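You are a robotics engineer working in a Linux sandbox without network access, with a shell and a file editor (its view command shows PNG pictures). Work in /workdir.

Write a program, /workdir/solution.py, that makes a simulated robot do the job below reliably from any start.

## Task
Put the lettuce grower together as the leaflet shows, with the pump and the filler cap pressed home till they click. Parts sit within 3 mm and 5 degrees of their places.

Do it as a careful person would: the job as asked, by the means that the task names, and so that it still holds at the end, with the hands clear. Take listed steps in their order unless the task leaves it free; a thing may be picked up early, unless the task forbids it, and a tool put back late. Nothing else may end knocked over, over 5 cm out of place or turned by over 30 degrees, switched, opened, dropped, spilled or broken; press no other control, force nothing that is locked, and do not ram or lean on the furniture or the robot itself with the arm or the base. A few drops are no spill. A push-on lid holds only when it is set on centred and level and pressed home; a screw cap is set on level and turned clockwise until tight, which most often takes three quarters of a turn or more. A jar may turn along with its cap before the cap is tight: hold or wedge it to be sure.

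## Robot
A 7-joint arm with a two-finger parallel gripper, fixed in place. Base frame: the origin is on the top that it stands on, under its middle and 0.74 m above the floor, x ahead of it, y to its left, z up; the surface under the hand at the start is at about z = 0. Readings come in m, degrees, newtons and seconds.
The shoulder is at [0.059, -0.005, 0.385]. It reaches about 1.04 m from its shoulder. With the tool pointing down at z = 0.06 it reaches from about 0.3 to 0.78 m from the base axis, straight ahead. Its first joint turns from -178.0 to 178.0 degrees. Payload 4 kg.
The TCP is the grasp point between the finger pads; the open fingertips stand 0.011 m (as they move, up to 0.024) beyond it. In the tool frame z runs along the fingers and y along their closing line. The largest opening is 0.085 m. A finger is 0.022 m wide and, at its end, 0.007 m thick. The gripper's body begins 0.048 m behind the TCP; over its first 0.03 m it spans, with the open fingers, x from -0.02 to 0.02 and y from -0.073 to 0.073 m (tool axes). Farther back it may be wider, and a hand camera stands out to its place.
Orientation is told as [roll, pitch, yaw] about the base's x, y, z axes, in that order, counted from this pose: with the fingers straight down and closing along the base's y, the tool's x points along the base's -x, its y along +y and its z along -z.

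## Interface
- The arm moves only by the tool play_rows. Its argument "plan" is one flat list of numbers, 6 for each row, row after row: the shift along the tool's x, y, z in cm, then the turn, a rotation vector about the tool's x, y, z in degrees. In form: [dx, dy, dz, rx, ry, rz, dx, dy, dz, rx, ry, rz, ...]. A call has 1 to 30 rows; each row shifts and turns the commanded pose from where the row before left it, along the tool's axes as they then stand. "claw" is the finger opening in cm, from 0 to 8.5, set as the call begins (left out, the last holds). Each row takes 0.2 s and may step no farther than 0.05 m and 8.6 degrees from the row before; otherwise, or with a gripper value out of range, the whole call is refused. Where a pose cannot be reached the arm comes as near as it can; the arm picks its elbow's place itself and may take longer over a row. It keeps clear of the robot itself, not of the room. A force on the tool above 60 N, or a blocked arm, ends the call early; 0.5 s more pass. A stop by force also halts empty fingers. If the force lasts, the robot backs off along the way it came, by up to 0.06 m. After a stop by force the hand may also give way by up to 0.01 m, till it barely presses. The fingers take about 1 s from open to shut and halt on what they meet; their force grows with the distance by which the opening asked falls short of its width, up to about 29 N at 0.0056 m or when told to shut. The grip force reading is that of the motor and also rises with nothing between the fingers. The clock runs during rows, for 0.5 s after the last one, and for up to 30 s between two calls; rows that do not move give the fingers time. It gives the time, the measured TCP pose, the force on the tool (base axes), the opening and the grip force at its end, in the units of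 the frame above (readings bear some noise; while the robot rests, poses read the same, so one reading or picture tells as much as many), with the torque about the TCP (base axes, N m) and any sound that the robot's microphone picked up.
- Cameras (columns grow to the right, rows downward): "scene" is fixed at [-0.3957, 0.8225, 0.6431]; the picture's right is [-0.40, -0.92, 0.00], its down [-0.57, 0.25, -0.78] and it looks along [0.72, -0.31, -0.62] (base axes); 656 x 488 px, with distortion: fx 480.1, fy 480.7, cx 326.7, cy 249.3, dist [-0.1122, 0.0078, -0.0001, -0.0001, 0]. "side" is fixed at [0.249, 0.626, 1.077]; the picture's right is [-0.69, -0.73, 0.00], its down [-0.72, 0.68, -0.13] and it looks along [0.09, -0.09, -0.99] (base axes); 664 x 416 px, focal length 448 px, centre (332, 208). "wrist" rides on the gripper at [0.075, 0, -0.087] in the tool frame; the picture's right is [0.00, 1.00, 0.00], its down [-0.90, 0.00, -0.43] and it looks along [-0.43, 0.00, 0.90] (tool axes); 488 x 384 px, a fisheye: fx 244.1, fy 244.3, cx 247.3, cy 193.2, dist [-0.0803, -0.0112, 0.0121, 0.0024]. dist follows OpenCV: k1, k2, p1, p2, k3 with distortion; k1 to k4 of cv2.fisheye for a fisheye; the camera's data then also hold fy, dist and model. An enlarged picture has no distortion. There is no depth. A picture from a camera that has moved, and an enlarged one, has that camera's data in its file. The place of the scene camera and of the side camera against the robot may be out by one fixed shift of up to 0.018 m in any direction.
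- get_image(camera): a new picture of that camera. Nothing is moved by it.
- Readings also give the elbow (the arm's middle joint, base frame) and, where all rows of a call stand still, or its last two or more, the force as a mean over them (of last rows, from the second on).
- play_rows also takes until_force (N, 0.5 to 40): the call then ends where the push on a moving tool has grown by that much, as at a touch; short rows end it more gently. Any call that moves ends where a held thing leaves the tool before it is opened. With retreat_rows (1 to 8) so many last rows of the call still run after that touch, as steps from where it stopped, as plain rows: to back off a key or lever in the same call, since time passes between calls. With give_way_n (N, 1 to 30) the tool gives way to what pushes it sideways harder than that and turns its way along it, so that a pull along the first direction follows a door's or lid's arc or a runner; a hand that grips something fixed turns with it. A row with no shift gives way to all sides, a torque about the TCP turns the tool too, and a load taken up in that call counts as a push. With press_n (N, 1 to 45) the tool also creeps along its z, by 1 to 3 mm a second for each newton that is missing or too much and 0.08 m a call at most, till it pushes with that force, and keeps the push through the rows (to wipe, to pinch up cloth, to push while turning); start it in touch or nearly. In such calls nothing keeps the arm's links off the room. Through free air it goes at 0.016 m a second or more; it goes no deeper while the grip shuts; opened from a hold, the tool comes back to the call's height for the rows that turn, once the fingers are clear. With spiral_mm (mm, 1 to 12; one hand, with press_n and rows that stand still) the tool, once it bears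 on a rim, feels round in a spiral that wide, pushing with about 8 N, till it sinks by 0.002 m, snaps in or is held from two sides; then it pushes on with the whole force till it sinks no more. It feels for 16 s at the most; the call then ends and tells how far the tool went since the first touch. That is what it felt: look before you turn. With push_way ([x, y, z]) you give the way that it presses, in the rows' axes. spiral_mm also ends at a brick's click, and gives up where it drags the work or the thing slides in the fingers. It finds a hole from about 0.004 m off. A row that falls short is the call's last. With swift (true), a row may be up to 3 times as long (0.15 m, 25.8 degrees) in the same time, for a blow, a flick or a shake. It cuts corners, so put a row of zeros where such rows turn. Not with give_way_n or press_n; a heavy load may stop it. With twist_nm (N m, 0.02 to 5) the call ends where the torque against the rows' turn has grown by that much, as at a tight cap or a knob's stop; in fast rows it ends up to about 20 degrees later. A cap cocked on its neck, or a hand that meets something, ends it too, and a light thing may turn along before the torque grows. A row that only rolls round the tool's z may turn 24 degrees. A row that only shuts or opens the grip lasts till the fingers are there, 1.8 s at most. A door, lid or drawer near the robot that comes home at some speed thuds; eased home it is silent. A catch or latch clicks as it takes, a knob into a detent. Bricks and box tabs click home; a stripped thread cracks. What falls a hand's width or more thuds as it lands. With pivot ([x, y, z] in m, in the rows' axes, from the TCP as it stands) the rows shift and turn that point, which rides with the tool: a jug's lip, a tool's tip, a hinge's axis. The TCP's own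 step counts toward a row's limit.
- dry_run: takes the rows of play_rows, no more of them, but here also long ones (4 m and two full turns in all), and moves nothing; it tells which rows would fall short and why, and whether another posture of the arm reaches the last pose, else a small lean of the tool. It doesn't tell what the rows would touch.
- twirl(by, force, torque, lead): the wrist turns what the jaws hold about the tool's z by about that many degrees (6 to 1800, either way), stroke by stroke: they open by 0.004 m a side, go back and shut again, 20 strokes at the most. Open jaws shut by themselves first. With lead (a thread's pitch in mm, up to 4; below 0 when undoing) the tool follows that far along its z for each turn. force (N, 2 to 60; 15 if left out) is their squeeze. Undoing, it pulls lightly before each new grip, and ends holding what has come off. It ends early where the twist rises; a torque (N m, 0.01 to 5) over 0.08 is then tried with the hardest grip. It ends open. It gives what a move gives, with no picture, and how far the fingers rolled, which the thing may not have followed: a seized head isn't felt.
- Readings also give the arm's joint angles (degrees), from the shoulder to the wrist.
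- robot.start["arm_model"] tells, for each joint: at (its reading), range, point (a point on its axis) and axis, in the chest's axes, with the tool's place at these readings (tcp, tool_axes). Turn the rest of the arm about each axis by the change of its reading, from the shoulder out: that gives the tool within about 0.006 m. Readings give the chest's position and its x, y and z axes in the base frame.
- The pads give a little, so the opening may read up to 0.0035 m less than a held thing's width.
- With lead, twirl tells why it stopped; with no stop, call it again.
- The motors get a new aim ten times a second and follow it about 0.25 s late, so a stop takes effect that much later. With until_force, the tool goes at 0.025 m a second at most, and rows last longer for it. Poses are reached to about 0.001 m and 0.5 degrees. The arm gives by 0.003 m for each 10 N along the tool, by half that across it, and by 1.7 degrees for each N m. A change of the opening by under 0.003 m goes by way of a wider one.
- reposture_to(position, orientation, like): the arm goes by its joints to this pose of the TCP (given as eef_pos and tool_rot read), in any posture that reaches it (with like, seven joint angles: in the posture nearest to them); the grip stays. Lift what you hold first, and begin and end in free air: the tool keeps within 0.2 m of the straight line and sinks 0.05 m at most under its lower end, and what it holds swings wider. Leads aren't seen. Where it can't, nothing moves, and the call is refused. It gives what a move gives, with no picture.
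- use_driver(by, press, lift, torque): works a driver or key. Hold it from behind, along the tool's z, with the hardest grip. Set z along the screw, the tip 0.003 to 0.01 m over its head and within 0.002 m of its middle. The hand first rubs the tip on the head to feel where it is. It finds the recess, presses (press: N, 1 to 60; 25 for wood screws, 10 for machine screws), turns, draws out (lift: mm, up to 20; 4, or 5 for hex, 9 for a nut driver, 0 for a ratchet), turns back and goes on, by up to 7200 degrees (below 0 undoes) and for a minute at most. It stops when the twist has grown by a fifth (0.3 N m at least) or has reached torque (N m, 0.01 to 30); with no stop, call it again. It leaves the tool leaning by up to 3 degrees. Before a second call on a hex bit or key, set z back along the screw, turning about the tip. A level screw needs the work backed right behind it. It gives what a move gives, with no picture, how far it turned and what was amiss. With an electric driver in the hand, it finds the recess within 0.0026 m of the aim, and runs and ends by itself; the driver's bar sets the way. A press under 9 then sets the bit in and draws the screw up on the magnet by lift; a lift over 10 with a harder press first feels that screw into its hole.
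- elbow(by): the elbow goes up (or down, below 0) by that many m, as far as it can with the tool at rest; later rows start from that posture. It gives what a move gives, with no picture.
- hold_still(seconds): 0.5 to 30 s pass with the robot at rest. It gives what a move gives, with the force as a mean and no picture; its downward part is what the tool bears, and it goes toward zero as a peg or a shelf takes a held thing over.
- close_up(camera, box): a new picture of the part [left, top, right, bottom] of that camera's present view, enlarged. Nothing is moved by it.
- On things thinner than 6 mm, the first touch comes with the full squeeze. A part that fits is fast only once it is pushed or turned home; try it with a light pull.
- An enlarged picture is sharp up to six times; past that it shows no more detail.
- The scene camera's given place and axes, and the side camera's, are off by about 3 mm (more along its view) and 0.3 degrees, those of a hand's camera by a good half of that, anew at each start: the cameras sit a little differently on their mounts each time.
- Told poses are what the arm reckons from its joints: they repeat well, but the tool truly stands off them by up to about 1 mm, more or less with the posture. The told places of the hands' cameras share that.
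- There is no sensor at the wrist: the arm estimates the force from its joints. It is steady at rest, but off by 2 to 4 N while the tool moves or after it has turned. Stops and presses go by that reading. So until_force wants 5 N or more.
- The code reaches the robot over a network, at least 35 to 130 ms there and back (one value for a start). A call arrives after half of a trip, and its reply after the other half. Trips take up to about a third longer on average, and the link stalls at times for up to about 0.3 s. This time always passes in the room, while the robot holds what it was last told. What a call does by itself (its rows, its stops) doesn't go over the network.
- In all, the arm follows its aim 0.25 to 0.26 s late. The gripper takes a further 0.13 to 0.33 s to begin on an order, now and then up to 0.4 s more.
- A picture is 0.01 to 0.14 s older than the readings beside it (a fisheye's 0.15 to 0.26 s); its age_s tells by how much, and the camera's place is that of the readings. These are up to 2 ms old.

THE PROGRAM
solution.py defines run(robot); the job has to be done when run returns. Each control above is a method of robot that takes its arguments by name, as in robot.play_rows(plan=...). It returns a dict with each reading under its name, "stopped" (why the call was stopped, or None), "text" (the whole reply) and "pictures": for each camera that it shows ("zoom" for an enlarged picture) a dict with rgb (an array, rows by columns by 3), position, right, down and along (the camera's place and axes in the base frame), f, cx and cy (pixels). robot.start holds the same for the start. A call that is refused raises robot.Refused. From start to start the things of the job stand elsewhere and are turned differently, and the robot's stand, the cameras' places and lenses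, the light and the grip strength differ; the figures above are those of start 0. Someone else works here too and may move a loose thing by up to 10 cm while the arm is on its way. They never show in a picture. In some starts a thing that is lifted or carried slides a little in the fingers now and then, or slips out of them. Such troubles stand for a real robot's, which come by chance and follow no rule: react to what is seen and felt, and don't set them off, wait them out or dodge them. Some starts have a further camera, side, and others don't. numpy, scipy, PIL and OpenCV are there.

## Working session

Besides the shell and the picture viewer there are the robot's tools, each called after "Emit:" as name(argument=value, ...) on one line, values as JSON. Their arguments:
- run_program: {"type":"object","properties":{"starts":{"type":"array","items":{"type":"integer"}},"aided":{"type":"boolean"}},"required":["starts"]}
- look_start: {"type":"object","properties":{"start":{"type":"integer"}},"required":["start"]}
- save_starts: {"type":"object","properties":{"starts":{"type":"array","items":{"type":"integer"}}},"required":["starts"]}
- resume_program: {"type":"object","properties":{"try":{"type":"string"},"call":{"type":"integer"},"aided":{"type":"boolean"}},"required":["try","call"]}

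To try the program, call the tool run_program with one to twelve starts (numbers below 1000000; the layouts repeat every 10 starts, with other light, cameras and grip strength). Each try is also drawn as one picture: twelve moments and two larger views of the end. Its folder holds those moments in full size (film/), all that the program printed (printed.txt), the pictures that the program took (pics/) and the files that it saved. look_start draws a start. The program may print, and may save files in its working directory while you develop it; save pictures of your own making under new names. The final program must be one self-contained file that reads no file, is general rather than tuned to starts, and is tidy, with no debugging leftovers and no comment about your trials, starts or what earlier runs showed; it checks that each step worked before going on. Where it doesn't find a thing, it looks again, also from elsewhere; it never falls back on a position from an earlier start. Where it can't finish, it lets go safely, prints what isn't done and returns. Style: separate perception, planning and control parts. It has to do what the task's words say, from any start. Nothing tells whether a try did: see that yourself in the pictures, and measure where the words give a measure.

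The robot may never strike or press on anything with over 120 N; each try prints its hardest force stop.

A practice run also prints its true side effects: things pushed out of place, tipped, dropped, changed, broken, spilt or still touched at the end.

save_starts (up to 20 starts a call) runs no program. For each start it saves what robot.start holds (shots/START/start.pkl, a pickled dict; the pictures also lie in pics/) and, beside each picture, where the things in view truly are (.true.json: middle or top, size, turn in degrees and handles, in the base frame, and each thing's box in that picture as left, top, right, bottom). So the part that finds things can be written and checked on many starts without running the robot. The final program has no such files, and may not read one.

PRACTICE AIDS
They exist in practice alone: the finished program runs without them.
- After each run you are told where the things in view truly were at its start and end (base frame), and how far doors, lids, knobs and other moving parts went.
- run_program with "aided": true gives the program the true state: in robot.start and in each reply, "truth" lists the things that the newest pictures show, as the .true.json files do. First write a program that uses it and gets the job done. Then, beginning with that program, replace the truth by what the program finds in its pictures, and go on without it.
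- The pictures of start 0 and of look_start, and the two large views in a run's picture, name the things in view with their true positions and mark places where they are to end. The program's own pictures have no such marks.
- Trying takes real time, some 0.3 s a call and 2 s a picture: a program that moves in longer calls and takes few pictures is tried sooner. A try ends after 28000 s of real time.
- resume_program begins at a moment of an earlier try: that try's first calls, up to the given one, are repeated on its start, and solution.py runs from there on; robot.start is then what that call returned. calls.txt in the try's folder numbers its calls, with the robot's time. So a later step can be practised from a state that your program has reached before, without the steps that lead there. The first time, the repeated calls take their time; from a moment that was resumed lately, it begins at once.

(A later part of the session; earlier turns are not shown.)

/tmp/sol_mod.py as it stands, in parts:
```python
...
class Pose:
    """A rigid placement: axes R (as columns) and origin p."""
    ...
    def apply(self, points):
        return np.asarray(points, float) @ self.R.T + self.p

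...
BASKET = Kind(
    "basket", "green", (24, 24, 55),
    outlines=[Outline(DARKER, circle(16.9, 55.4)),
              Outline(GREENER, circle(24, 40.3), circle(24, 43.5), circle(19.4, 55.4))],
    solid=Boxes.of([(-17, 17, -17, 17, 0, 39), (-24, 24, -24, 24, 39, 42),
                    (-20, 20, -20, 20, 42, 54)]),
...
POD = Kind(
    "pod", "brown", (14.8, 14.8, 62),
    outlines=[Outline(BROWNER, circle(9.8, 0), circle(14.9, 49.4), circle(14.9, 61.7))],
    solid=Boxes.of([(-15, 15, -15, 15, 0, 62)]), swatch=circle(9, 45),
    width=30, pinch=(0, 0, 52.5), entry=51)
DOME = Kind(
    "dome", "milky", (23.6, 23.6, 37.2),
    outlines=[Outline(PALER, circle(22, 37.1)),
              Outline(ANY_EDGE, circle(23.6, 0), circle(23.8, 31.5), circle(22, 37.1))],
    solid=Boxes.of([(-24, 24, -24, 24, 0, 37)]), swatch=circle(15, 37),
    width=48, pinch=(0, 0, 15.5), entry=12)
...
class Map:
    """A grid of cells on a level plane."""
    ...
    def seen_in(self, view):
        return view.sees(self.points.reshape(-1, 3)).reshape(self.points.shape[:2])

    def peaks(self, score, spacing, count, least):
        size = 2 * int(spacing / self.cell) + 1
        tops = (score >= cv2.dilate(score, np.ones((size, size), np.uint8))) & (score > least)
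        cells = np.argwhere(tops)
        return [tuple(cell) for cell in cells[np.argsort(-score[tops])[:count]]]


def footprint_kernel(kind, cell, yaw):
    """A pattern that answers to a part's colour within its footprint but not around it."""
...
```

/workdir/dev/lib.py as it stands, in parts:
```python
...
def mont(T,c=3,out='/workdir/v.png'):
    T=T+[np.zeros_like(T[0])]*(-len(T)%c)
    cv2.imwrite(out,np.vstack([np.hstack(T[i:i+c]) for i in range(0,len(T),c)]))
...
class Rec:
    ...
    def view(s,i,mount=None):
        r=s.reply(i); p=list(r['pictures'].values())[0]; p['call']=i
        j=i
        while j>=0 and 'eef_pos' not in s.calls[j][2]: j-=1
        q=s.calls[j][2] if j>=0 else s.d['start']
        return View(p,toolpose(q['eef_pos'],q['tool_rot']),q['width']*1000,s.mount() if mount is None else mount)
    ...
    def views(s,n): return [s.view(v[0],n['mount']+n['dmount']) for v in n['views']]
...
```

```bash
cd /workdir; cat src/c_planning.py
```

```text
# =============================================================================
# Planning
# =============================================================================

class Mishap(Exception):
    """A step did not go as planned; the part has to be looked for and tried again."""


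SHOULDER = np.array([60.0, 0.0, 385.0])
JOINT_COMFORT = np.array([(-165, 165), (-115, 115), (-100, 100), (26, 139),
                          (-160, 160), (-110, 110), (-152, 152)])
SWIVELS = (-20, -40, 0, -60, 20)
CRUISE_HEIGHT = 350.0


def azimuth(point):
    return np.degrees(np.arctan2(point[1] - SHOULDER[1], point[0] - SHOULDER[0]))


def radius(point):
    return np.linalg.norm(point[:2] - SHOULDER[:2])


def polar(angle, distance, z):
    return np.array([SHOULDER[0] + distance * np.cos(np.radians(angle)),
                     SHOULDER[1] + distance * np.sin(np.radians(angle)), z])


def wrist_turn(tool, swivel):
    """Roughly the last joint's angle at a pose; it decides which way round the hand may turn."""
    return wrap(180 + tool.yaw - azimuth(tool.p) + 0.4 * swivel)


class Kinematics:
    """The arm's joints, from the model that the robot gives at the start."""

    def __init__(self, start):
        model = start["arm_model"]
        chest = Pose(np.transpose(start["chest axes"]), 1000 * np.array(start["chest position"]))
        self.home = np.array(model["at"])
        self.points = chest.apply(1000 * np.array(model["point"]))
        self.axes = unit(np.array(model["axis"]) @ chest.R.T)
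        self.tool = chest @ Pose(Rotation.from_matrix(np.transpose(model["tool_axes"])).as_matrix(),
                                 1000 * np.array(model["tcp"]))

    def forward(self, joints):
        """The tool's pose and each joint's point and axis."""
        R, p, points, axes = np.eye(3), np.zeros(3), [], []
        for point, axis, turn in zip(self.points, self.axes,
                                     rotation(self.axes * (joints - self.home)[:, None])):
            points.append(R @ point + p)
            axes.append(R @ axis)
            R, p = R @ turn, p + R @ (point - turn @ point)
        return Pose(R, p) @ self.tool, np.array(points), np.array(axes)

    def posture(self, goal, swivel, seed=None):
        """Joint angles for a pose with the third joint at swivel; None if it is a strain."""
        if np.linalg.norm(goal.p - 310 * goal.R[:, 2] - SHOULDER) > 730:
            return None
        if seed is None:
            seed = [azimuth(goal.p) + 0.6 * swivel, 35, 0, 90, 0, 55,
                    wrist_turn(goal, swivel)]
        joints = np.array(seed, float)
        joints[2] = swivel
        for _ in range(40):
            tool, points, axes = self.forward(joints)
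            error = np.append(goal.p - tool.p, 300 * np.radians(rotation_vector(goal.R @ tool.R.T)))
            if np.linalg.norm(error) < 0.5:
                joints = wrap(joints)
                return joints if self.comfortable(joints, points) else None
            jacobian = np.vstack([np.cross(axes, tool.p - points).T, 300 * axes.T])
            jacobian[:, 2] = 0
            step = jacobian.T @ np.linalg.solve(jacobian @ jacobian.T + 100 * np.eye(6), error)
            joints += np.degrees(step) * min(1, 0.4 / np.abs(step).max())
        return None

    @staticmethod
    def comfortable(joints, points):
        links = np.vstack([np.linspace(points[a], points[b], 12) for a, b in ((1, 3), (3, 5), (5, 6))])
        off_mast = np.linalg.norm(links[:, :2] - MAST_AXIS, axis=1).min() - MAST_RADIUS
        return (off_mast > 72 and abs(joints[5]) > 10
                and ((joints > JOINT_COMFORT[:, 0]) & (joints < JOINT_COMFORT[:, 1])).all())

    def follows(self, poses, swivel):
        """Whether the arm can pass through the poses without a jump of its joints."""
        joints = None
        for pose in poses:
            previous, joints = joints, self.posture(pose, swivel, joints)
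            if joints is None or (previous is not None and np.abs(joints - previous).max() > 90):
                return False
        return True


@dataclass(eq=False)
class Part:
    """A part of the kit, where it was last seen and where it belongs on the tank."""
    kind: Kind
    pose: Pose = None
    seat: Pose = None
    fitted: bool = False


def leaflet_steps():
    """Each part's kind and its seat in the tank's frame, in the leaflet's order."""
    steps = [(PUMP, (98, 0, 8)), (DECK, (0, 0, 70)), (CAP, (105, 0, 82))]
    for kind, z in ((BASKET, 42), (POD, 46), (DOME, 85)):
        steps += [(kind, (x, 0, z)) for x in HOLES]
    steps += [(POST, (0, SOCKET_Y, 20)), (HOOD, (0, 0, 219))]
    return [(kind, Pose(p=place)) for kind, place in steps]


class World:
    """What is known about the tank and the parts."""

    def __init__(self):
        self.tank = None
        self.parts = []

    def loose(self, kind=None):
        return [part for part in self.parts if not part.fitted and kind in (None, part.kind)]

    def has_fitted(self, kind):
        return any(part.fitted and part.kind is kind for part in self.parts)

    def move_tank(self, pose):
        for part in self.parts:
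            if part.fitted:
                part.pose = pose @ self.tank.inverse() @ part.pose
        self.tank = pose

    def solids(self, *without):
        """The boxes of the tank and of every part but those named."""
        boxes = TANK.solid.at(self.tank) if self.tank else NO_BOXES
        for part in self.parts:
            if part not in without:
                boxes += part.kind.solid.at(part.pose)
        return boxes

    def obstacles(self, *without):
        return STAND + BEHIND_TANK.at(self.tank) + self.solids(*without)


@dataclass(eq=False)
class Handling:
    """How a part is to be taken and set down."""
    grip: Pose              # the tool in the part's frame
    place_yaw: float        # the tool's yaw at the part's place
    swivel: float


def opening_for(kind):
    return min(MAX_OPENING, kind.width + 24)


def grip_on(kind, yaw, lean):
    """The tool's pose in the frame of a standing part."""
    axes = hand_axes(yaw, lean)
    corner = 0 if kind is POST else 7 * abs(np.sin(np.radians(lean)))
    pinch = np.array(kind.pinch) + (4 + corner) * UP
    return Pose(axes, pinch - (fingertip(kind.width) - 4) * axes[:, 2])


def turned_to(pose, yaw, grip):
    """A round part's pose, spun about its own axis so that the tool has this yaw."""
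    return pose @ Pose.level(0, 0, 0, yaw - (pose @ grip).yaw)


def approach_gap(hand, tool, obstacles):
    """The hand's least clearance on its way straight down to a pose."""
    return min(hand.at(tool.moved(rise * UP)).gap(obstacles, 8) for rise in (0, 30, 70))


def choose_handling(kinematics, world, part, seat, tool, swivel):
    """The grip that leaves most room, and strains the arm least, at both ends of a part's way."""
    kind, obstacles = part.kind, world.obstacles(part)
    taking, leaving = hand_boxes(opening_for(kind)), hand_boxes(kind.width + 8)
    spins = np.arange(-180, 180, 15)
    options = []
    for lean in kind.leans:
        grips = [grip_on(kind, yaw, lean) for yaw in kind.grip_yaws or spins - part.pose.yaw]
        picks = [(grip, approach_gap(taking, part.pose @ grip, obstacles)) for grip in grips]
        if kind.period:
            ends = [(grip, gap, seat @ Pose.level(0, 0, 0, turn) @ grip)
                    for grip, gap in picks for turn in np.arange(0, 360, kind.period)]
            ends = [(*end, approach_gap(leaving, end[2], obstacles)) for end in ends]
        else:
            places = [seat @ grip_on(kind, yaw, lean) for yaw in spins]
            places = [(place, approach_gap(leaving, place, obstacles)) for place in places]
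            ends = [(*pick, *place) for pick in picks for place in places]
        for grip, pick_gap, place, place_gap in ends:
            if min(pick_gap, place_gap) > -1:
                pick = part.pose @ grip
                cost = (16 - pick_gap - place_gap + 0.25 * abs(lean - kind.leans[0])
                        + 0.08 * abs(wrap(place.yaw - pick.yaw))
                        + 0.03 * abs(wrap(pick.yaw - tool.yaw))
                        + 0.06 * abs(wrap(place.yaw - world.tank.yaw - 180)))
                options += [(cost + 6 * (choice != swivel) + 0.1 * abs(choice + 30),
                             grip, pick, place, choice) for choice in (swivel, *SWIVELS)]
    verdicts = {}

    def reachable(pose, top, swivel):
        key = (*pose.p.round(), *pose.R.round(2).flat, swivel)
        if key not in verdicts:
            verdicts[key] = kinematics.follows([pose, pose.at_height(top)], swivel)
        return verdicts[key]

    for _, grip, pick, place, choice in sorted(options, key=lambda option: option[0]):
        top = max(150 + grip.p[2], place.p[2] + kind.entry + 25)
        if reachable(pick, top, choice) and reachable(place, top, choice):
            return Handling(grip, place.yaw, choice)
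    raise Mishap(f"no grip on the {kind.name} is free and within reach")


def arc(start, goal, turn):
    """Poses from start to goal on a curve round the robot, with the tool turning by turn."""
    sweep_angle = wrap(azimuth(goal.p) - azimuth(start.p))
    rest = rotation_vector(start.R.T @ rotation(-turn * UP) @ goal.R)
    count = int(max(1, np.linalg.norm(goal.p - start.p) / 25, abs(turn) / 8, np.linalg.norm(rest) / 6))
    return [Pose(rotation(t * turn * UP) @ start.R @ rotation(t * rest),
                 polar(azimuth(start.p) + t * sweep_angle,
                       (1 - t) * radius(start.p) + t * radius(goal.p),
                       (1 - t) * start.p[2] + t * goal.p[2]))
            for t in np.linspace(0, 1, count + 1)]


def way_out(start, body, obstacles):
    """The poses that take a body, if need be, from under something to where it can rise."""
    above = obstacles.centre[:, 2] - obstacles.half[:, 2] > body.at(start).lowest() + 25
    roofs = Boxes(obstacles.R[above], obstacles.centre[above], obstacles.half[above])

    def headroom(pose):
        return min(body.at(pose.moved(rise * UP)).gap(roofs, 12) for rise in range(15, 121, 15))

    if headroom(start) > min(3, body.at(start).gap(roofs, 12) - 1):
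        return [start]
    lifted = start.moved(8 * UP)
    for distance, angle in itertools.product(range(20, 161, 15), range(0, 360, 30)):
        way = rotation(angle * UP)[:, 0]
        if headroom(lifted.moved(distance * way)) >= 10 and all(
                body.at(lifted.moved(step * way)).gap(obstacles, 12) > 2
                for step in range(10, distance + 1, 10)):
            return [start, lifted, lifted.moved(distance * way)]
    return [start]


def plan_route(kinematics, start, goal, body, obstacles, swivel):
    """Legs of a path: up, across at the lowest height that is clear, and down."""
    exits = way_out(start, body, obstacles)
    start = exits[-1]
    turn = (wrist_turn(goal, swivel) - wrist_turn(start, swivel)
            + wrap(azimuth(goal.p) - azimuth(start.p)))
    across = arc(start.at_height(0), goal.at_height(0), turn)
    for z in np.arange(max(start.p[2], goal.p[2]), 520, 12):
        poses = [pose.at_height(z) for pose in across]
        if all(body.at(pose).lowest() > BOARD_TOP + 15 and body.at(pose).gap(obstacles, 15) >= 12
               for pose in poses):
            if kinematics.follows(poses[::3] + poses[-1:], swivel):
                return [[pose] for pose in exits[1:]] + [poses[:1], poses[1:], [goal]]
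            break
    return None


def station_near(goal, reach=470.0):
    """A pose high over everything, well within reach, on the way to a goal."""
    return Pose(goal.R, polar(azimuth(goal.p), reach, max(CRUISE_HEIGHT, goal.p[2])))


def viewpoint(target, yaw, height):
    """A pose, fingers down, from which the wrist camera has a target in mid-picture."""
    axes = hand_axes(yaw)
    ahead = 0.3 * (height - CAMERA_IN_HAND[2] - target[2]) - CAMERA_IN_HAND[0]
    return Pose(axes, np.append(target[:2], height) + ahead * axes[:, 0])
```

```bash
cd /workdir; cat src/d_control.py; cat dev/shim.py
```

```text
# =============================================================================
# Control
# =============================================================================

class Arm:
    """Moves the arm and the fingers, and keeps the robot's latest readings."""

    def __init__(self, robot):
        self.robot = robot
        self.kinematics = Kinematics(robot.start)
        self.reply = robot.start
        self.aim = self.tool
        self.clicked = False

    @property
    def tool(self):
        turn = Rotation.from_euler("xyz", self.reply["tool_rot"], degrees=True).as_matrix()
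        return Pose(turn @ FINGERS_DOWN, 1000 * np.array(self.reply["eef_pos"]))

    @property
    def width(self):
        return 1000 * self.reply["width"]

    @property
    def swivel(self):
        return self.reply["joint angles"][2]

    def play(self, rows, **options):
        """Plays rows; tells whether all of them ran."""
        for first in range(0, len(rows), 30):
            plan = [round(float(value), 5) for row in rows[first:first + 30] for value in row]
            self.reply = self.robot.play_rows(plan=plan, **options)
            self.clicked |= any(word in str(self.reply.get("heard")) for word in ("snap", "click"))
            if self.reply["stopped"]:
                self.aim = self.tool
                return False
        return True

    def rows_to(self, goal, step):
        shift, turn = goal.p - self.aim.p, rotation_vector(self.aim.R.T @ goal.R)
        count = int(np.ceil(max(np.linalg.norm(shift) / step, np.linalg.norm(turn) / 8.4) - 1e-3))
        rows = [[*(shift @ self.aim.R @ rotation(turn * i / count) / (10 * count)), *(turn / count)]
                for i in range(count)]
        self.aim = goal
        return rows

    def follow(self, legs, step=45.0, **options):
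        """Passes through the poses of each leg, with a short rest after each leg."""
        rows = []
        for leg in legs:
            moves = [row for pose in leg for row in self.rows_to(pose, step)]
            rows += moves + [[0] * 6] * bool(moves)
        return self.play(rows + [[0] * 6], **options)

    def settle(self, goal):
        """Brings the tool to a near pose as exactly as it can."""
        for _ in range(3):
            self.aim = self.tool
            distance, angle = self.aim.apart(goal)
            if distance < 0.35 and angle < 0.25:
                break
            if not self.follow([[goal]], step=20):
                return False
        return True

    def feel_to(self, goal, force, step=2.0):
        """Creeps to a pose; tells whether it got there without meeting anything."""
        return self.play(self.rows_to(goal, step) + [[0] * 6], until_force=force)

    def set_fingers(self, width):
        self.play([[0] * 6], claw=float(np.clip(width, 0, MAX_OPENING)) / 10)

    def reposture(self, goal, joints):
        angles = Rotation.from_matrix(goal.R @ FINGERS_DOWN).as_euler("xyz", degrees=True)
        try:
            self.reply = self.robot.reposture_to(position=(goal.p / 1000).tolist(),
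                                                 orientation=angles.tolist(), like=joints.tolist())
        except self.robot.Refused as refusal:
            raise Mishap(f"the arm cannot change its posture: {refusal}") from None
        self.play([[0] * 6])
        self.aim = self.tool


class Eye:
    """Takes pictures with the wrist camera."""

    def __init__(self, arm):
        self.arm = arm
        self.mount = np.zeros(6)

    def view_of(self, picture):
        return View(picture, self.arm.tool, self.arm.width, self.mount)

    def look(self):
        return self.view_of(self.arm.robot.get_image(camera="wrist")["pictures"]["wrist"])

    def zoom(self, view, points):
        """An enlarged picture of the points and what lies round them."""
        pixels, size = view.project(points), np.array(view.rgb.shape[1::-1])
        half = np.clip(0.6 * np.ptp(pixels, axis=0).max() + 8, 40, 150)
        centre = np.clip((pixels.min(0) + pixels.max(0)) / 2, half, size - half)
        box = [int(value) for value in (*(centre - half), *(centre + half))]
        return self.view_of(self.arm.robot.close_up(camera="wrist", box=box)["pictures"]["zoom"])


class Job:
    """Puts the grower together, part by part, checking each step."""

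    def __init__(self, robot):
        self.arm = Arm(robot)
        self.eye = Eye(self.arm)
        self.world = World()
        self.held = None        # the part in the fingers
        self.in_hand = None     # its pose in the tool frame

    # ---- getting about ------------------------------------------------------

    def body(self, width):
        hand = hand_boxes(width)
        return hand + self.held.kind.solid.at(self.in_hand) if self.held else hand

    def check_hold(self):
        if self.held and abs(self.arm.width - self.held.kind.width) > 6:
            raise Mishap(f"the {self.held.kind.name} has left the fingers")

    def route_to(self, goal, width):
        return plan_route(self.arm.kinematics, self.arm.aim, goal, self.body(width),
                          self.world.obstacles(self.held), self.arm.swivel)

    def follow(self, legs, **options):
        arrived = self.arm.follow(legs, step=30 if self.held else 45, **options)
        self.check_hold()
        if not arrived or self.arm.tool.apart(legs[-1][-1])[0] > 12:
            self.arm.aim = self.arm.tool
            raise Mishap(f"the arm stopped short: {self.arm.reply['stopped']}")

    def rise(self):
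        """Takes the hand up to cruising height, drawing it in where the arm is stretched."""
        start = self.arm.aim
        if start.p[2] < CRUISE_HEIGHT - 5:
            top = start
            while top.p[2] < CRUISE_HEIGHT and self.arm.kinematics.posture(
                    top.moved(20 * UP), self.arm.swivel) is not None:
                top = top.moved(20 * UP)
            self.follow([[top], [station_near(start, np.clip(radius(start.p), 330, 600))]])

    def fly_to(self, goal, swivel=None):
        """Goes by the joints, high over everything, to a pose at cruising height or above."""
        for choice in SWIVELS if swivel is None else (swivel, *SWIVELS):
            joints = self.arm.kinematics.posture(goal, choice)
            if joints is not None:
                self.rise()
                self.arm.reposture(goal, joints)
                self.check_hold()
                return True
        return False

    def travel(self, goal, width=None, swivel=None):
        """Goes to a pose by a clear path, by way of a station if the posture has to change."""
        options = {} if width is None else {"claw": width / 10}
        width = max(self.arm.width, width or 0)
        same_posture = swivel is None or abs(swivel - self.arm.swivel) < 8
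        legs = self.route_to(goal, width) if same_posture else None
        if legs is None and any(self.fly_to(station_near(goal, reach), swivel) for reach in (470, 560, 400)):
            legs = self.route_to(goal, width)
        if legs is None:
            raise Mishap("there is no clear path")
        self.follow(legs, **options)

    # ---- finding things -----------------------------------------------------

    def look_at(self, target, yaws, height=CRUISE_HEIGHT):
        """A picture of a spot from the first of the yaws at which the arm can get near it."""
        for pull, yaw in itertools.product((0, 60, 120, 200), yaws):
            goal = viewpoint(target, yaw, height)
            reach = np.clip(radius(goal.p), 250 + pull, 700 - pull)
            if self.fly_to(Pose(goal.R, polar(azimuth(goal.p), reach, height))):
                return self.eye.look()
        return self.eye.look()

    def find_tank(self):
        """Looks about, farther and farther from where the hand is, till the tank shows."""
        ahead = azimuth(self.arm.tool.p)
        angles = sorted(range(-120, 121, 40), key=lambda angle: abs(wrap(angle - ahead)))
        for angle in (None, *angles):
            view = (self.eye.look() if angle is None
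                    else self.look_at(polar(angle, 480, 0), [angle - 90, angle], 430))
            found = search(TANK, [view], view.camera.p, 520)
            if found and found[0].good(0.45):
                self.world.tank = found[0].pose
                return
        raise Mishap("the tank is nowhere to be seen")

    def calibrate(self):
        """Learns how the camera sits on the hand by seeing the tank from several sides."""
        centre, views = self.world.tank.apply((0, 0, TANK.size[2])), []
        for turn in (-290, -210, -130, -50):
            self.travel(viewpoint(centre, azimuth(centre) + turn, 215))
            views.append(self.eye.look())
        rough = locate(TANK, self.world.tank, views)
        sighting = fit(TANK.outlines, rough.pose, views, reaches=(6, 4, 2.5, 1.5, 1.5),
                       mount_play=MOUNT_PLAY)
        note("calibrate", sighting, views, TANK.outlines)
        if not sighting.good(0.5):
            raise Mishap("the tank does not show clearly")
        self.eye.mount += sighting.mount
        self.world.tank = sighting.pose

    def survey(self):
        """Finds the loose parts on the board to both sides of the tank."""
        views, tank = [], self.world.tank
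        spots = [tank.apply((*spot, 0)) for spot in ((-330, 40), (-280, -170), (0, -90), (280, -60))]
        for spot in sorted(spots, key=azimuth):
            views.append(self.look_at(spot, [azimuth(spot) - 150, azimuth(spot) - 90]))
        self.world.parts = [part for part in self.world.parts if part.fitted]
        for kind in (DECK, HOOD, CAP, PUMP, BASKET, POD, DOME, POST):
            wanted = KIT[kind] - sum(part.kind is kind for part in self.world.parts)
            found = search(kind, views, tank.apply((0, -60, 0)), 540) if wanted else []
            found = [s for s in found if s.seen > 0.2 and colour_share(kind, s.pose, views) > 0.3
                     and kind.solid.at(s.pose).gap(self.world.solids()) > -6
                     and -330 < tank.inverse().apply(s.pose.p)[1] < 150]
            for sighting in found[:wanted]:
                note("survey " + kind.name, sighting, views, kind.outlines)
                self.world.parts.append(Part(kind, sighting.pose))

    def close_looks(self, kind):
        """A picture from here and, for the slim post, another from one side."""
        views = [self.eye.look()]
        if kind is POST:
            here = self.arm.aim
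            side = here.R[:, 1] * -np.sign(here.R[:2, 1] @ (here.p - SHOULDER)[:2])
            self.follow([[here.moved(85 * side)]])
            views.append(self.eye.look())
            self.follow([[here]])
        return views

    def refind(self, part, views):
        """Updates a loose part's pose from close pictures; tells how far it was off."""
        kind, others = part.kind, self.world.solids(part)
        sighting = locate(kind, part.pose, views, others=others)
        note("refind " + kind.name, sighting, views, kind.outlines)
        if not (sighting.good(0.5) and colour_share(kind, sighting.pose, views) > 0.3):
            found = [s for s in search(kind, views, part.pose.p, 160, others=others)
                     if s.good(0.5) and colour_share(kind, s.pose, views) > 0.3
                     and kind.solid.at(s.pose).gap(others) > -6]
            if not found:
                raise Mishap(f"the {kind.name} is not where it was")
            sighting = min(found, key=lambda s: s.pose.apart(part.pose)[0])
            note("moved " + kind.name, sighting, views, kind.outlines)
        distance, angle = sighting.pose.apart(part.pose)
        part.pose = sighting.pose
        return max(distance, angle)

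    def between_fingers(self, part):
        """Whether the part still stands where the fingers are about to close."""
        view = self.eye.look()
        if part.kind is not POST:
            return self.refind(part, [view]) < 3
        sighting = fit(POST.outlines, part.pose, [view], play=(0, 1, 0, 0, 0, 0))
        note("between post", sighting, [view], POST.outlines)
        return sighting.good(0.5)

    def refind_tank(self, view):
        """Updates the tank's pose from its rim or, once that is covered, from the deck."""
        deck = next((part for part in self.world.parts if part.fitted and part.kind is DECK), None)
        kind, pose = (DECK, deck.pose) if deck else (TANK, self.world.tank)
        others = self.held.kind.solid.at(view.tool @ self.in_hand) if self.held else NO_BOXES
        for part in self.world.parts:
            if part.fitted and part is not deck:
                others += part.kind.solid.at(part.pose)
        outlines = DECK.outlines if deck else TANK.outlines[:3]
        sighting = fit(outlines, pose, [view], play=(2, 2, 0, 0, 0, 1), others=others)
        note("base " + kind.name, sighting, [view], outlines, others)
        if not sighting.good(0.4):
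            raise Mishap("the tank is not where it was")
        self.world.move_tank(sighting.pose @ pose.inverse() @ self.world.tank)

    def check_in_hand(self, view):
        """Updates the held part's pose in the fingers."""
        kind = self.held.kind
        pose = view.tool @ self.in_hand
        rough = locate_in_hand(kind, pose, [view], wide=True)
        note("rough " + kind.name, rough, [view], kind.outlines, was=pose)
        if kind in (DECK, HOOD):
            views = [view]
        elif kind is POST:
            views = [self.eye.zoom(view, rough.pose.apply(oblong(25, 25, 1, 0))), view]
        else:
            views = [self.eye.zoom(view, rough.pose.apply(kind.outlines[-1].points))]
        firm = fit(kind.outlines, pose, views, play=(0, 1, 0, 0.3, 0, 0.3), frame=view.tool)
        note("firm " + kind.name, firm, views, kind.outlines, was=pose)
        slid = locate_in_hand(kind, rough.pose, views, wide=False)
        note("held " + kind.name, slid, views, kind.outlines, was=pose)
        sighting = slid if slid.support > firm.support + 0.12 else firm
        if sighting.support > 0.4:
            self.in_hand = view.tool.inverse() @ sighting.pose

    # ---- handling parts -----------------------------------------------------

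    def pick(self, part, seat):
        """Takes hold of a part, looking again on the way in case it has been moved."""
        kind, arm = part.kind, self.arm
        for _ in range(5):
            handling = choose_handling(arm.kinematics, self.world, part, seat, arm.aim, arm.swivel)
            hover = (part.pose @ handling.grip).moved((75 if kind is POST else 60) * UP)
            self.travel(hover, opening_for(kind), handling.swivel)
            if self.refind(part, self.close_looks(kind)) > 15:
                continue
            goal = part.pose @ handling.grip
            arm.settle(goal.at_height(hover.p[2]))
            if arm.feel_to(goal, force=9, step=5):
                arm.play([[0] * 6])
                if self.between_fingers(part):
                    break
            note("descent", arm.reply["stopped"])
            self.follow([[arm.tool.at_height(hover.p[2])]])
        else:
            raise Mishap(f"the fingers cannot get round the {kind.name}")
        arm.set_fingers(0)
        self.held, self.in_hand = part, arm.tool.inverse() @ part.pose
        self.in_hand.p[1] = handling.grip.inverse().p[1]
        self.check_hold()
        return handling

    def seated_tool(self, seat, place_yaw):
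        """The tool's pose at which the held part is in its seat."""
        kind, grip = self.held.kind, self.in_hand.inverse()
        if not kind.period:
            return turned_to(seat, place_yaw, grip) @ grip
        return min((seat @ Pose.level(0, 0, 0, turn) @ grip for turn in np.arange(0, 360, kind.period)),
                   key=lambda tool: abs(wrap(tool.yaw - place_yaw)))

    def seat_of(self, part):
        if part.kind is HOOD:
            post = next(p for p in self.world.parts if p.kind is POST)
            top = post.pose.apply((0, 0, POST.size[2]))
            seat = self.world.tank @ part.seat
            return seat.moved((top - seat.apply((0, SOCKET_Y, 0))) * (1, 1, 0))
        return self.world.tank @ part.seat

    def insert(self, part, place_yaw):
        """Carries the held part over its seat, lines it up and lowers it till it is home."""
        kind, arm = part.kind, self.arm
        rise = (kind.entry + 16) * UP
        if kind is DECK:
            goal = self.seated_tool(self.seat_of(part), place_yaw).moved(rise + 20 * UP)
            self.travel(goal.moved(self.world.tank.R @ (0, -125, 0)))
            self.refind_tank(self.eye.look())
        self.travel(self.seated_tool(self.seat_of(part), place_yaw).moved(rise))
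        for attempt in range(4):
            view = self.eye.look()
            self.check_in_hand(view)
            if kind is not DECK:
                self.refind_tank(view)
            goal = self.seated_tool(self.seat_of(part), place_yaw)
            arm.settle(goal.moved(rise))
            self.check_hold()
            arm.clicked = False
            arm.feel_to(goal.moved(-5 * UP), force=13 if kind.clicks else 7)
            self.check_hold()
            proud = arm.tool.p[2] - goal.p[2]
            note("insert", f"proud {proud:.1f} F {arm.reply['contact_force']} click {arm.clicked}")
            if proud < 3.5:
                return
            self.follow([[arm.tool.at_height(goal.p[2] + rise[2])]])
        raise Mishap(f"the {kind.name} does not go into its place")

    def let_go(self):
        part, arm = self.held, self.arm
        part.pose = arm.tool @ self.in_hand
        self.held = None
        arm.set_fingers(part.kind.width + 8)
        self.follow([[arm.aim.moved((75 if part.kind is POST else 60) * UP)]])

    def verify(self, part):
        kind, seat = part.kind, self.seat_of(part)
        views = self.close_looks(kind)
        if kind is HOOD:
            seat = seat.nudged(seat @ Pose(p=(0, SOCKET_Y, 0)), (0, 0, 0, 3.5, 0, 0))
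        others = self.world.solids(part) if kind is POST else NO_BOXES
        sighting = fit(kind.outlines, seat, views, play=(3, 3, 3, 2, 2, free_turn(kind, 2)), others=others)
        note("verify " + kind.name, sighting, views, kind.outlines, others, was=seat)
        part.pose, part.fitted = sighting.pose if kind is POST else seat, True

    def fit_part(self, kind, seat):
        parts = self.world.loose(kind)
        if not parts:
            raise Mishap(f"no loose {kind.name} is to be seen")
        part = min(parts, key=lambda p: p.pose.apart(self.world.tank)[0])
        part.seat = seat
        handling = self.pick(part, self.seat_of(part))
        self.insert(part, handling.place_yaw)
        self.let_go()
        self.verify(part)

    def run(self):
        try:
            self.find_tank()
            self.survey()
            self.calibrate()
            for kind, seat in leaflet_steps():
                self.fit_part(kind, seat)
            self.rise()
        except Mishap as mishap:
            print("Not done:", mishap)
            note("mishap", str(mishap))


def run(robot):
    Job(robot).run()


# ---- development shim ----
import pickle, traceback, time as _time
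REC = dict(calls=[], notes=[])
_STATE = dict(truth={}, job=None)


class _Recorder:
    def __init__(self, robot):
        self._r = robot; self.start = robot.start; self.Refused = robot.Refused
        REC['start'] = self._slim(robot.start)

    def _slim(self, r):
        r = dict(r)
        if 'pictures' in r:
            r['pictures'] = {k: {**p, 'rgb': cv2.imencode('.png', np.ascontiguousarray(p['rgb']), [cv2.IMWRITE_PNG_COMPRESSION, 1])[1]} for k, p in r['pictures'].items()}
        return r

    def __getattr__(self, name):
        def call(**kw):
            r = getattr(self._r, name)(**kw)
            for p in (r.get('pictures') or {}).values(): p['call'] = len(REC['calls'])
            if r.get('truth') and r.get('pictures'): _STATE['truth'] = r['truth']
            REC['calls'].append((name, kw, self._slim(r)))
            if r.get('heard') or (r.get('stopped') and 'until_force' not in kw):
                note('event', f"{name} heard={r.get('heard')} stopped={str(r.get('stopped'))[:120]} w={r.get('width')} at={r.get('eef_pos')}")
            return r
        return call


def note(tag, s=None, views=(), outlines=None, others=NO_BOXES, was=None):
    d = dict(tag=tag, call=len(REC['calls']), truth=_STATE['truth'])
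    if isinstance(s, Sighting):
        box = lambda b: (b.R, b.centre, b.half)
        d.update(pose=(s.pose.R, s.pose.p), q=(s.support, s.firmness, s.seen), mount=_STATE['job'].eye.mount.copy(), dmount=s.mount,
                 views=[(v.picture.get('call'), v.tool.R, v.tool.p) for v in views], outlines=[(o.cue, o.points) for o in outlines], others=box(others),
                 was=None if was is None else (was.R, was.p))
    else:
        d['text'] = str(s)
    REC['notes'].append(d)


def run(robot):
    job = _STATE['job'] = Job(_Recorder(robot))
    try:
        job.run()
    except Exception:
        print(traceback.format_exc()[-900:])
    finally:
        REC['end'] = robot.get_image(camera='scene').get('truth')
        pickle.dump(REC, open('rec.pkl', 'wb'))
```

```bash
cd /workdir; cat dev/lib.py dev/show.py dev/ed.py dev/plan_test.py dev/dims.py; ls runs shots | head -60
```

```text
import sys,pickle,time,json
src=''.join(open(f'/workdir/src/{n}.py').read() for n in('a_kit','b_perception','c_planning','d_control'))
open('/tmp/sol_mod.py','w').write(src); sys.path.insert(0,'/tmp')
from sol_mod import *
import sol_mod as S
np.set_printoptions(precision=1,suppress=True,linewidth=160)
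def toolpose(pos,rot): return Pose(Rotation.from_euler('xyz',rot,degrees=True).as_matrix()@FINGERS_DOWN,np.array(pos)*1000)
def oldview(p,mount): return View(p,toolpose(*p['tool'][:2]),p['tool'][2]*1000,mount)
def overlay(view,items,size=488,crop=None):
    im=np.ascontiguousarray(np.asarray(view.picture['rgb'])[...,::-1]); im=np.clip((im/255.)**0.7*255,0,255).astype(np.uint8)
    x0,y0,w=0,0,max(im.shape[:2])
    if crop is not None:
        c=view.project(crop[0]); w=2*crop[1]*view.focal/np.linalg.norm(crop[0]-view.camera.p); x0,y0=c[0]-w/2,c[1]-w/2
    k=size/w
    im=cv2.warpAffine(im,np.array([[k,0,-x0*k],[0,k,-y0*k]]),(size,size),flags=cv2.INTER_CUBIC)
    for it in items:
        outs,pose=it[:2]; others=it[2] if len(it)>2 else NO_BOXES
        for o in outs:
            sp,n,_=silhouette(o,pose,view,others)
            if len(sp)<3: continue
            off,g=find_edges(view,sp,n,o.cue,1.5)
            ok=np.abs(np.nan_to_num(off,nan=99))<np.maximum(1,0.55*np.linalg.norm(g,axis=1))
            for u,gd in zip((view.project(sp)-[x0,y0])*k,ok): cv2.circle(im,tuple(int(round(t)) for t in u),1 if size>300 else 0,(255,255,0) if gd else (255,0,255),-1)
    return im
def mont(T,c=3,out='/workdir/v.png'):
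    T=T+[np.zeros_like(T[0])]*(-len(T)%c)
    cv2.imwrite(out,np.vstack([np.hstack(T[i:i+c]) for i in range(0,len(T),c)]))
def label(im,t): cv2.putText(im,t,(3,14),0,0.45,(0,255,255)); return im
def fmt(s): return f'({s.pose.p[0]:.1f},{s.pose.p[1]:.1f},{s.pose.p[2]:.1f} y{s.pose.yaw:.1f}) s{s.support:.2f} f{s.firmness:.2f} v{s.seen:.2f}'
NAMES={'tank':'grower tank','pump':'water pump','deck':'grow deck','filler cap':'filler cap','basket':'net basket','pod':'seed pod','dome':'clear dome','post':'lamp post','hood':'lamp hood'}
CENTRE={'tank':(0,13,39),'pump':(0,0,24),'deck':(0,0,15),'filler cap':(0,0,8),'basket':(0,0,27.5),'pod':(0,0,31),'dome':(0,0,19),'post':(0,0,110),'hood':(0,31,12.3)}
KINDS={k.name:k for k in KIT}
class Rec:
    def __init__(s,run):
        import glob
        s.dir=sorted(glob.glob(f'/workdir/runs/{run}*'))[0]; s.d=pickle.load(open(s.dir+'/rec.pkl','rb')); s.calls=s.d['calls']; s.notes=s.d['notes']
    def reply(s,i):
        r=dict(s.calls[i][2] if i is not None else s.d['start'])
        if r.get('pictures'): r['pictures']={k:{**p,'rgb':cv2.imdecode(p['rgb'],1)} for k,p in r['pictures'].items()}
        return r
    def view(s,i,mount=None):
        r=s.reply(i); p=list(r['pictures'].values())[0]; p['call']=i
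        j=i
        while j>=0 and 'eef_pos' not in s.calls[j][2]: j-=1
        q=s.calls[j][2] if j>=0 else s.d['start']
        return View(p,toolpose(q['eef_pos'],q['tool_rot']),q['width']*1000,s.mount() if mount is None else mount)
    def mount(s): return [n['mount'] for n in s.notes if 'mount' in n][-1].copy()
    def views(s,n): return [s.view(v[0],n['mount']+n['dmount']) for v in n['views']]
def kind_of(tag): return next((k for k in NAMES if tag.endswith(k)),None)
def true_err(name,pose,truth):
    c=pose.apply(CENTRE[name]); L=[t for t in truth or [] if t['name']==NAMES[name]]
    if not L: return None
    t=min(L,key=lambda t:np.linalg.norm(np.array(t['centre'])*1000-c))
    return c-np.array(t['centre'])*1000,wrap(pose.yaw-t['yaw'],KINDS[name].period) if KINDS[name].period else 0,t['tilt']
def line(n):
    if 'text' in n: return f"{n['call']:4d} {n['tag']}: {n['text']}"
    P=Pose(*n['pose']); o=f"{n['call']:4d} {n['tag']:17s} s{n['q'][0]:.2f} f{n['q'][1]:.2f} v{n['q'][2]:.2f}"
    k=kind_of(n['tag']); e=true_err(k,P,n['truth']) if k else None
    o+=f" err {e[0]} y{e[1]:.1f} tilt {P.tilt:.1f}/{e[2]}" if e else f" at {P.p} y{P.yaw:.1f}"
    if n['was']: o+=f" d {P.p-n['was'][1]}"
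    if n['dmount'].any(): o+=f" m {np.array2string(n['dmount'],precision=2)}"
    return o
def picture(r,n,vi=0,size=340):
    v=r.views(n)[vi]; outs=[Outline(c,p) for c,p in n['outlines']]; P=Pose(*n['pose'])
    pts=P.apply(np.vstack([o.points for o in outs])); R=np.ptp(pts,axis=0).max()
    crop=(pts.mean(0),R*0.9) if v.fisheye and R<100 else None
    return label(overlay(v,[(outs,P,Boxes(*n['others']))],size,crop),f"{n['call']} {n['tag']} {n['q'][0]:.2f}")
from lib import *
import re
r=Rec(sys.argv[1]); pat=sys.argv[2] if len(sys.argv)>2 else '.'
N=[n for n in r.notes if re.search(pat,f"{n['call']} {n['tag']}")]
for n in N: print(line(n))
if len(sys.argv)>3:
    c=int(sys.argv[3]); mont([picture(r,n,vi,min(680,1380//c)) for n in N if 'pose' in n for vi in (range(len(n['views'])) if len(sys.argv)>4 else [0])],c)
print('calls',len(r.calls),'time',[c[2].get('time_s') for c in r.calls if c[2].get('time_s')][-1])
def sub(f,*pairs):
    p=f'/workdir/src/{f}.py'; s=open(p).read()
    for a,b in zip(pairs[::2],pairs[1::2]):
        assert s.count(a)==1,(s.count(a),a[:80])
        s=s.replace(a,b)
    open(p,'w').write(s)
def block(f,start,end,new):
    p=f'/workdir/src/{f}.py'; s=open(p).read(); assert s.count(start)==1,(s.count(start),start)
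    i=s.index(start); j=s.index(end,i+len(start)) if end else len(s)
    open(p,'w').write(s[:i]+new+s[j:])
from lib import *
def world_for(dx,dy):
    w=World(); L=lambda x,y,yaw=180:Pose.level(x+dx,y+dy,12,yaw); w.tank=L(322,408)
    w.parts=[Part(DECK,L(88,448,-90)),Part(HOOD,L(-92.5,453,-90)),Part(PUMP,L(217,548,0)),Part(CAP,L(297,548,0)),Part(POST,L(687,553))]
    w.parts+=[Part(DOME,L(x,553,0)) for x in(402,487,572)]+[Part(POD,L(x,443,0)) for x in(517,597,677)]+[Part(BASKET,L(x,353,0)) for x in(522,602,682)]
    return w
if __name__=='__main__':
  K=Kinematics(pickle.load(open('../shots/0/start.pkl','rb')))
  for off in((0,0),(50,-150)):
    w=world_for(*off); tool=Pose(hand_axes(0),(322+off[0],408+off[1],215)); sw=-20
    for kind,seat in leaflet_steps():
        t=time.time(); part=min(w.loose(kind),key=lambda p:p.pose.apart(w.tank)[0]); seat=w.tank@seat
        try: h=choose_handling(K,w,part,seat,tool,sw)
        except Mishap as m: print(m); part.fitted=True; part.pose=seat; continue
        pick=part.pose@h.grip; hover=pick.moved(60*UP); sw=h.swivel
        r1=plan_route(K,tool,hover,hand_boxes(opening_for(kind)),w.obstacles(),sw)
        place=(turned_to(seat,h.place_yaw,h.grip)@h.grip) if not kind.period else min((seat@Pose.level(0,0,0,a)@h.grip for a in np.arange(0,360,kind.period)),key=lambda t:abs(wrap(t.yaw-h.place_yaw)))
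        r2=plan_route(K,pick,place.moved((kind.entry+16)*UP),hand_boxes(kind.width)+kind.solid.at(h.grip.inverse()),w.obstacles(part),sw)
        print(f"{kind.name:10s} yaw {pick.yaw:4.0f}->{place.yaw:4.0f} lean {180-pick.tilt:3.0f} sw {sw} gaps {approach_gap(hand_boxes(opening_for(kind)),pick,w.obstacles(part)):.0f} {approach_gap(hand_boxes(kind.width+8),place,w.obstacles(part)):.0f}",
              'z',r1 and round(r1[-2][0].p[2]),r2 and (round(r2[-2][0].p[2]),len(r2)),K.posture(pick,sw)[[3,5,6]].round(),K.posture(place,sw)[[3,5,6]].round(),round(time.time()-t,1))
        part.fitted=True; part.pose=seat; tool=place.moved(60*UP)
from lib import *
def dimfit(model,v,free,obs):
    """obs: list of (pose,view); fits dims and per-pose xy"""
    v=dict(v); free=free.split(); poses={}
    for reach in(3,2,1.5,1.5):
        R=[];J=[]
        for pose,views in obs:
            outs=model(v); s=fit(outs,pose,views,play=(3,3,0,0,0,0))
            for view in views:
                for k,o in enumerate(outs):
                    sp,n,_=silhouette(o,s.pose,view,NO_BOXES)
                    if len(sp)<3: continue
                    off,g=find_edges(view,sp,n,o.cue,reach); gm=np.linalg.norm(g,axis=1)
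                    sup=lambda pts:(np.einsum('nk,mk->nm',n,s.pose.apply(pts))).max(1)
                    base=sup(o.points)
                    j=np.stack([(sup(model({**v,f:v[f]+.1})[k].points)-base)/.1 for f in free],1)
                    ok=np.isfinite(off); R.append((off/gm)[ok]); J.append(j[ok])
        R=np.concatenate(R);J=np.vstack(J);d=np.zeros(len(free))
        for i in range(6):
            w=1/(1+((R-J@d)/0.5)**2)**2; d=np.linalg.solve(J.T@(J*w[:,None])+0.3*np.eye(len(free)),J.T@(w*R))
        for f,x in zip(free,d): v[f]+=x
    print({f:round(v[f],2) for f in free},'med',np.median(abs(R)).round(2),len(R))
if __name__=='__main__':
    r=Rec('013'); n=[n for n in r.notes if n['tag']=='calibrate'][0]
    V=[r.view(v[0],np.zeros(6)) for v in n['views']]
    s=fit(TANK.outlines,Pose(*n['pose']),V,reaches=(6,4,2.5,1.5,1.5),mount_play=MOUNT_PLAY); print(fmt(s),s.mount.round(2)); m=s.mount
    a={}
    for run in('004','005','007','008'): a.update({run+k:p for k,p in pickle.load(open(f'../runs/{run}_start0/log.pkl','rb')).items()})
    W=lambda pre:[oldview(p,m) for k,p in a.items() if any(k[3:].startswith(x) for x in pre) and not any(t in k for t in('held','done','grip'))]
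    L=lambda x,y:Pose.level(x,y,12)
    dimfit(lambda v:[Outline(BLUER,circle(v['R'],v['h1']),circle(v['R'],v['h2']),circle(v['r'],36)),Outline(DULLER,circle(v['R'],v['h0']),circle(v['R'],v['h2']),circle(v['r'],36))],dict(R=19.7,r=17,h0=1,h1=31,h2=33),'R r h0 h1 h2',[(L(217,548),W(['pump'])+[r.view(i,m) for i in(23,29)])])
    dimfit(lambda v:[Outline(BLUER,circle(v['R'],v['h1']),circle(v['r'],v['h2'])),Outline(DULLER,circle(v['R'],v['h0']),circle(v['R'],v['h1']),circle(v['r'],v['h2']))],dict(R=17.2,r=16.2,h0=0,h1=14,h2=16),'R r h0 h1 h2',[(L(297,548),W(['cap']))])
    dimfit(lambda v:[Outline(GREENER,circle(v['R'],v['h0']),circle(v['R'],v['h1']),circle(v['r'],v['h2'])),Outline(DARKER,circle(v['q'],v['h2']))],dict(R=24.3,r=20,q=17.3,h0=41,h1=42.7,h2=54.5),'R r q h0 h1 h2',[(L(522,353),W(['basket6','basket-','basket9','basket0_p'])),(L(602,353),W(['basket1_p']))])
    dimfit(lambda v:[Outline(BROWNER,circle(v['r'],0),circle(v['R'],v['h1']),circle(v['R'],v['h2']))],dict(R=14.8,r=9.5,h1=49,h2=62),'R r h1 h2',[(L(517,443),W(['pod6','pod-','pod9','pod0_p'])),(L(597,443),W(['pod1_p']))])
    dimfit(lambda v:[Outline(PALER,circle(v['r'],v['h2'])),Outline(ANY_EDGE,circle(v['R0'],0),circle(v['R'],v['h1']),circle(v['r'],v['h2']))],dict(R=23.6,R0=23.6,r=22,h1=33.7,h2=37.2),'R R0 r h1 h2',[(L(402,553),W(['dome6','dome-','dome9','dome0_p'])),(L(487,553),W(['dome1_p']))])
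runs:
002_start5
003_start0
003_start5
004_start0
005_start0
006_start0
007_start0
008_start0
009_start0
010_start0
011_start0
012_start0
013_start0
014_start0
015_start0
015_start1

shots:
0
1
10
11
12
13
14
15
16
17
18
19
2
3
4
5
6
7
8
9
```

View /workdir/start0/pics/000_scene.png

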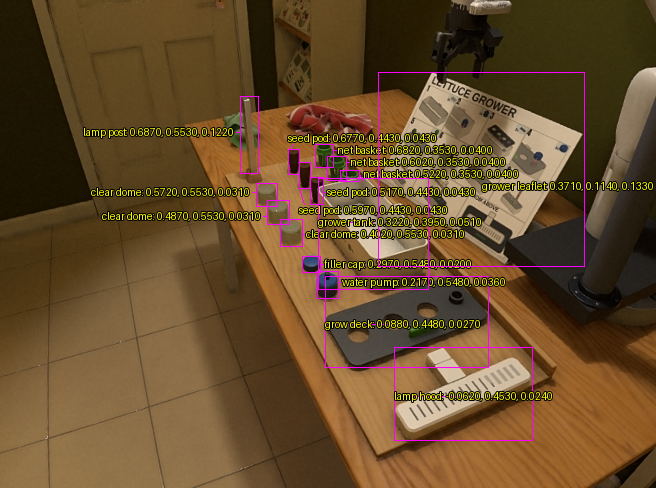

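```bash
cd /workdir/dev; cat > t2.py <<'E'
from lib import *
r=Rec('015_start1')
n=[n for n in r.notes if n['tag'].startswith('survey')][0]
V=r.views(n)
tank=Pose(*[n for n in r.notes if n['tag']=='calibrate'][0]['pose'])
centre=tank.apply((0,-60,0))
T=[]
for kind in (POD,DOME,BASKET):
    plane = Map(centre, 540, 12 + kind.size[2] * (1 if kind is DOME else 0.6), cell=4)
    seen = [plane.seen_in(view) for view in V]
    match = sum(view.match(kind.colour, plane.points) * mask for view, mask in zip(V, seen)) / np.maximum(sum(seen), 1)
    sc=cv2.filter2D(match.astype(np.float32), -1, footprint_kernel(kind, 4, 0))
    print(kind.name,[(plane.points[c][:2].round().tolist(),round(float(sc[c]),2)) for c in plane.peaks(sc,kind.size[1],14,0.1)])
    T.append(cv2.resize((np.clip(match,0,1)*255).astype(np.uint8)[::-1],(460,460)))
mont(T,3)
E
python3 t2.py; ls -la ../runs/015_start1 ../runs/014_start0 | head -30
```

```text
pod [([728.0, 290.0], 0.7), ([648.0, 290.0], 0.69), ([36.0, -46.0], 0.65), ([32.0, -182.0], 0.63), ([228.0, -182.0], 0.62), ([200.0, -194.0], 0.6), ([36.0, -74.0], 0.59), ([568.0, 294.0], 0.56), ([68.0, 202.0], 0.55), ([-76.0, 198.0], 0.5), ([-108.0, 122.0], 0.48), ([12.0, 202.0], 0.47), ([112.0, 194.0], 0.46), ([-116.0, 190.0], 0.46)]
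dome [([536.0, 402.0], 0.71), ([452.0, 402.0], 0.7), ([620.0, 402.0], 0.67), ([104.0, -146.0], 0.61), ([112.0, -222.0], 0.57), ([-36.0, 230.0], 0.54), ([652.0, 22.0], 0.5), ([-20.0, 398.0], 0.44), ([32.0, 310.0], 0.41), ([476.0, 286.0], 0.34), ([156.0, 234.0], 0.33), ([284.0, -190.0], 0.33), ([164.0, 202.0], 0.32), ([480.0, 190.0], 0.32)]
basket [([732.0, 198.0], 0.78), ([652.0, 198.0], 0.73), ([572.0, 202.0], 0.71), ([112.0, 298.0], 0.47), ([912.0, 362.0], 0.43)]
../runs/014_start0:
total 26160
drwxr-xr-x  4 agent agent     4096 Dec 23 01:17 .
drwxr-xr-x 18 agent agent     4096 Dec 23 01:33 ..
-rw-r--r--  1 agent agent     5996 Jan  1  1970 calls.txt
drwxr-xr-x  2 agent agent     4096 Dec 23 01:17 film
-rw-r--r--  1 agent agent  1233477 Jan  1  1970 film.png
drwxr-xr-x  2 agent agent     4096 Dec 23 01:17 pics
-rw-r--r--  1 agent agent       55 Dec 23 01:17 printed.txt
-rw-r--r--  1 agent agent 25459584 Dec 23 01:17 rec.pkl
-rw-r--r--  1 agent agent    61407 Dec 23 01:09 solution.py

../runs/015_start1:
total 14200
drwxr-xr-x  4 agent agent     4096 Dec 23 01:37 .
drwxr-xr-x 18 agent agent     4096 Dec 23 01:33 ..
-rw-r--r--  1 agent agent     3865 Jan  1  1970 calls.txt
drwxr-xr-x  2 agent agent     4096 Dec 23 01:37 film
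-rw-r--r--  1 agent agent  1312569 Jan  1  1970 film.png
drwxr-xr-x  2 agent agent     4096 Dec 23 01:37 pics
-rw-r--r--  1 agent agent       37 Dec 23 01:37 printed.txt
-rw-r--r--  1 agent agent 13134322 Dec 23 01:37 rec.pkl
-rw-r--r--  1 agent agent    62866 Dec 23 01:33 solution.py
```

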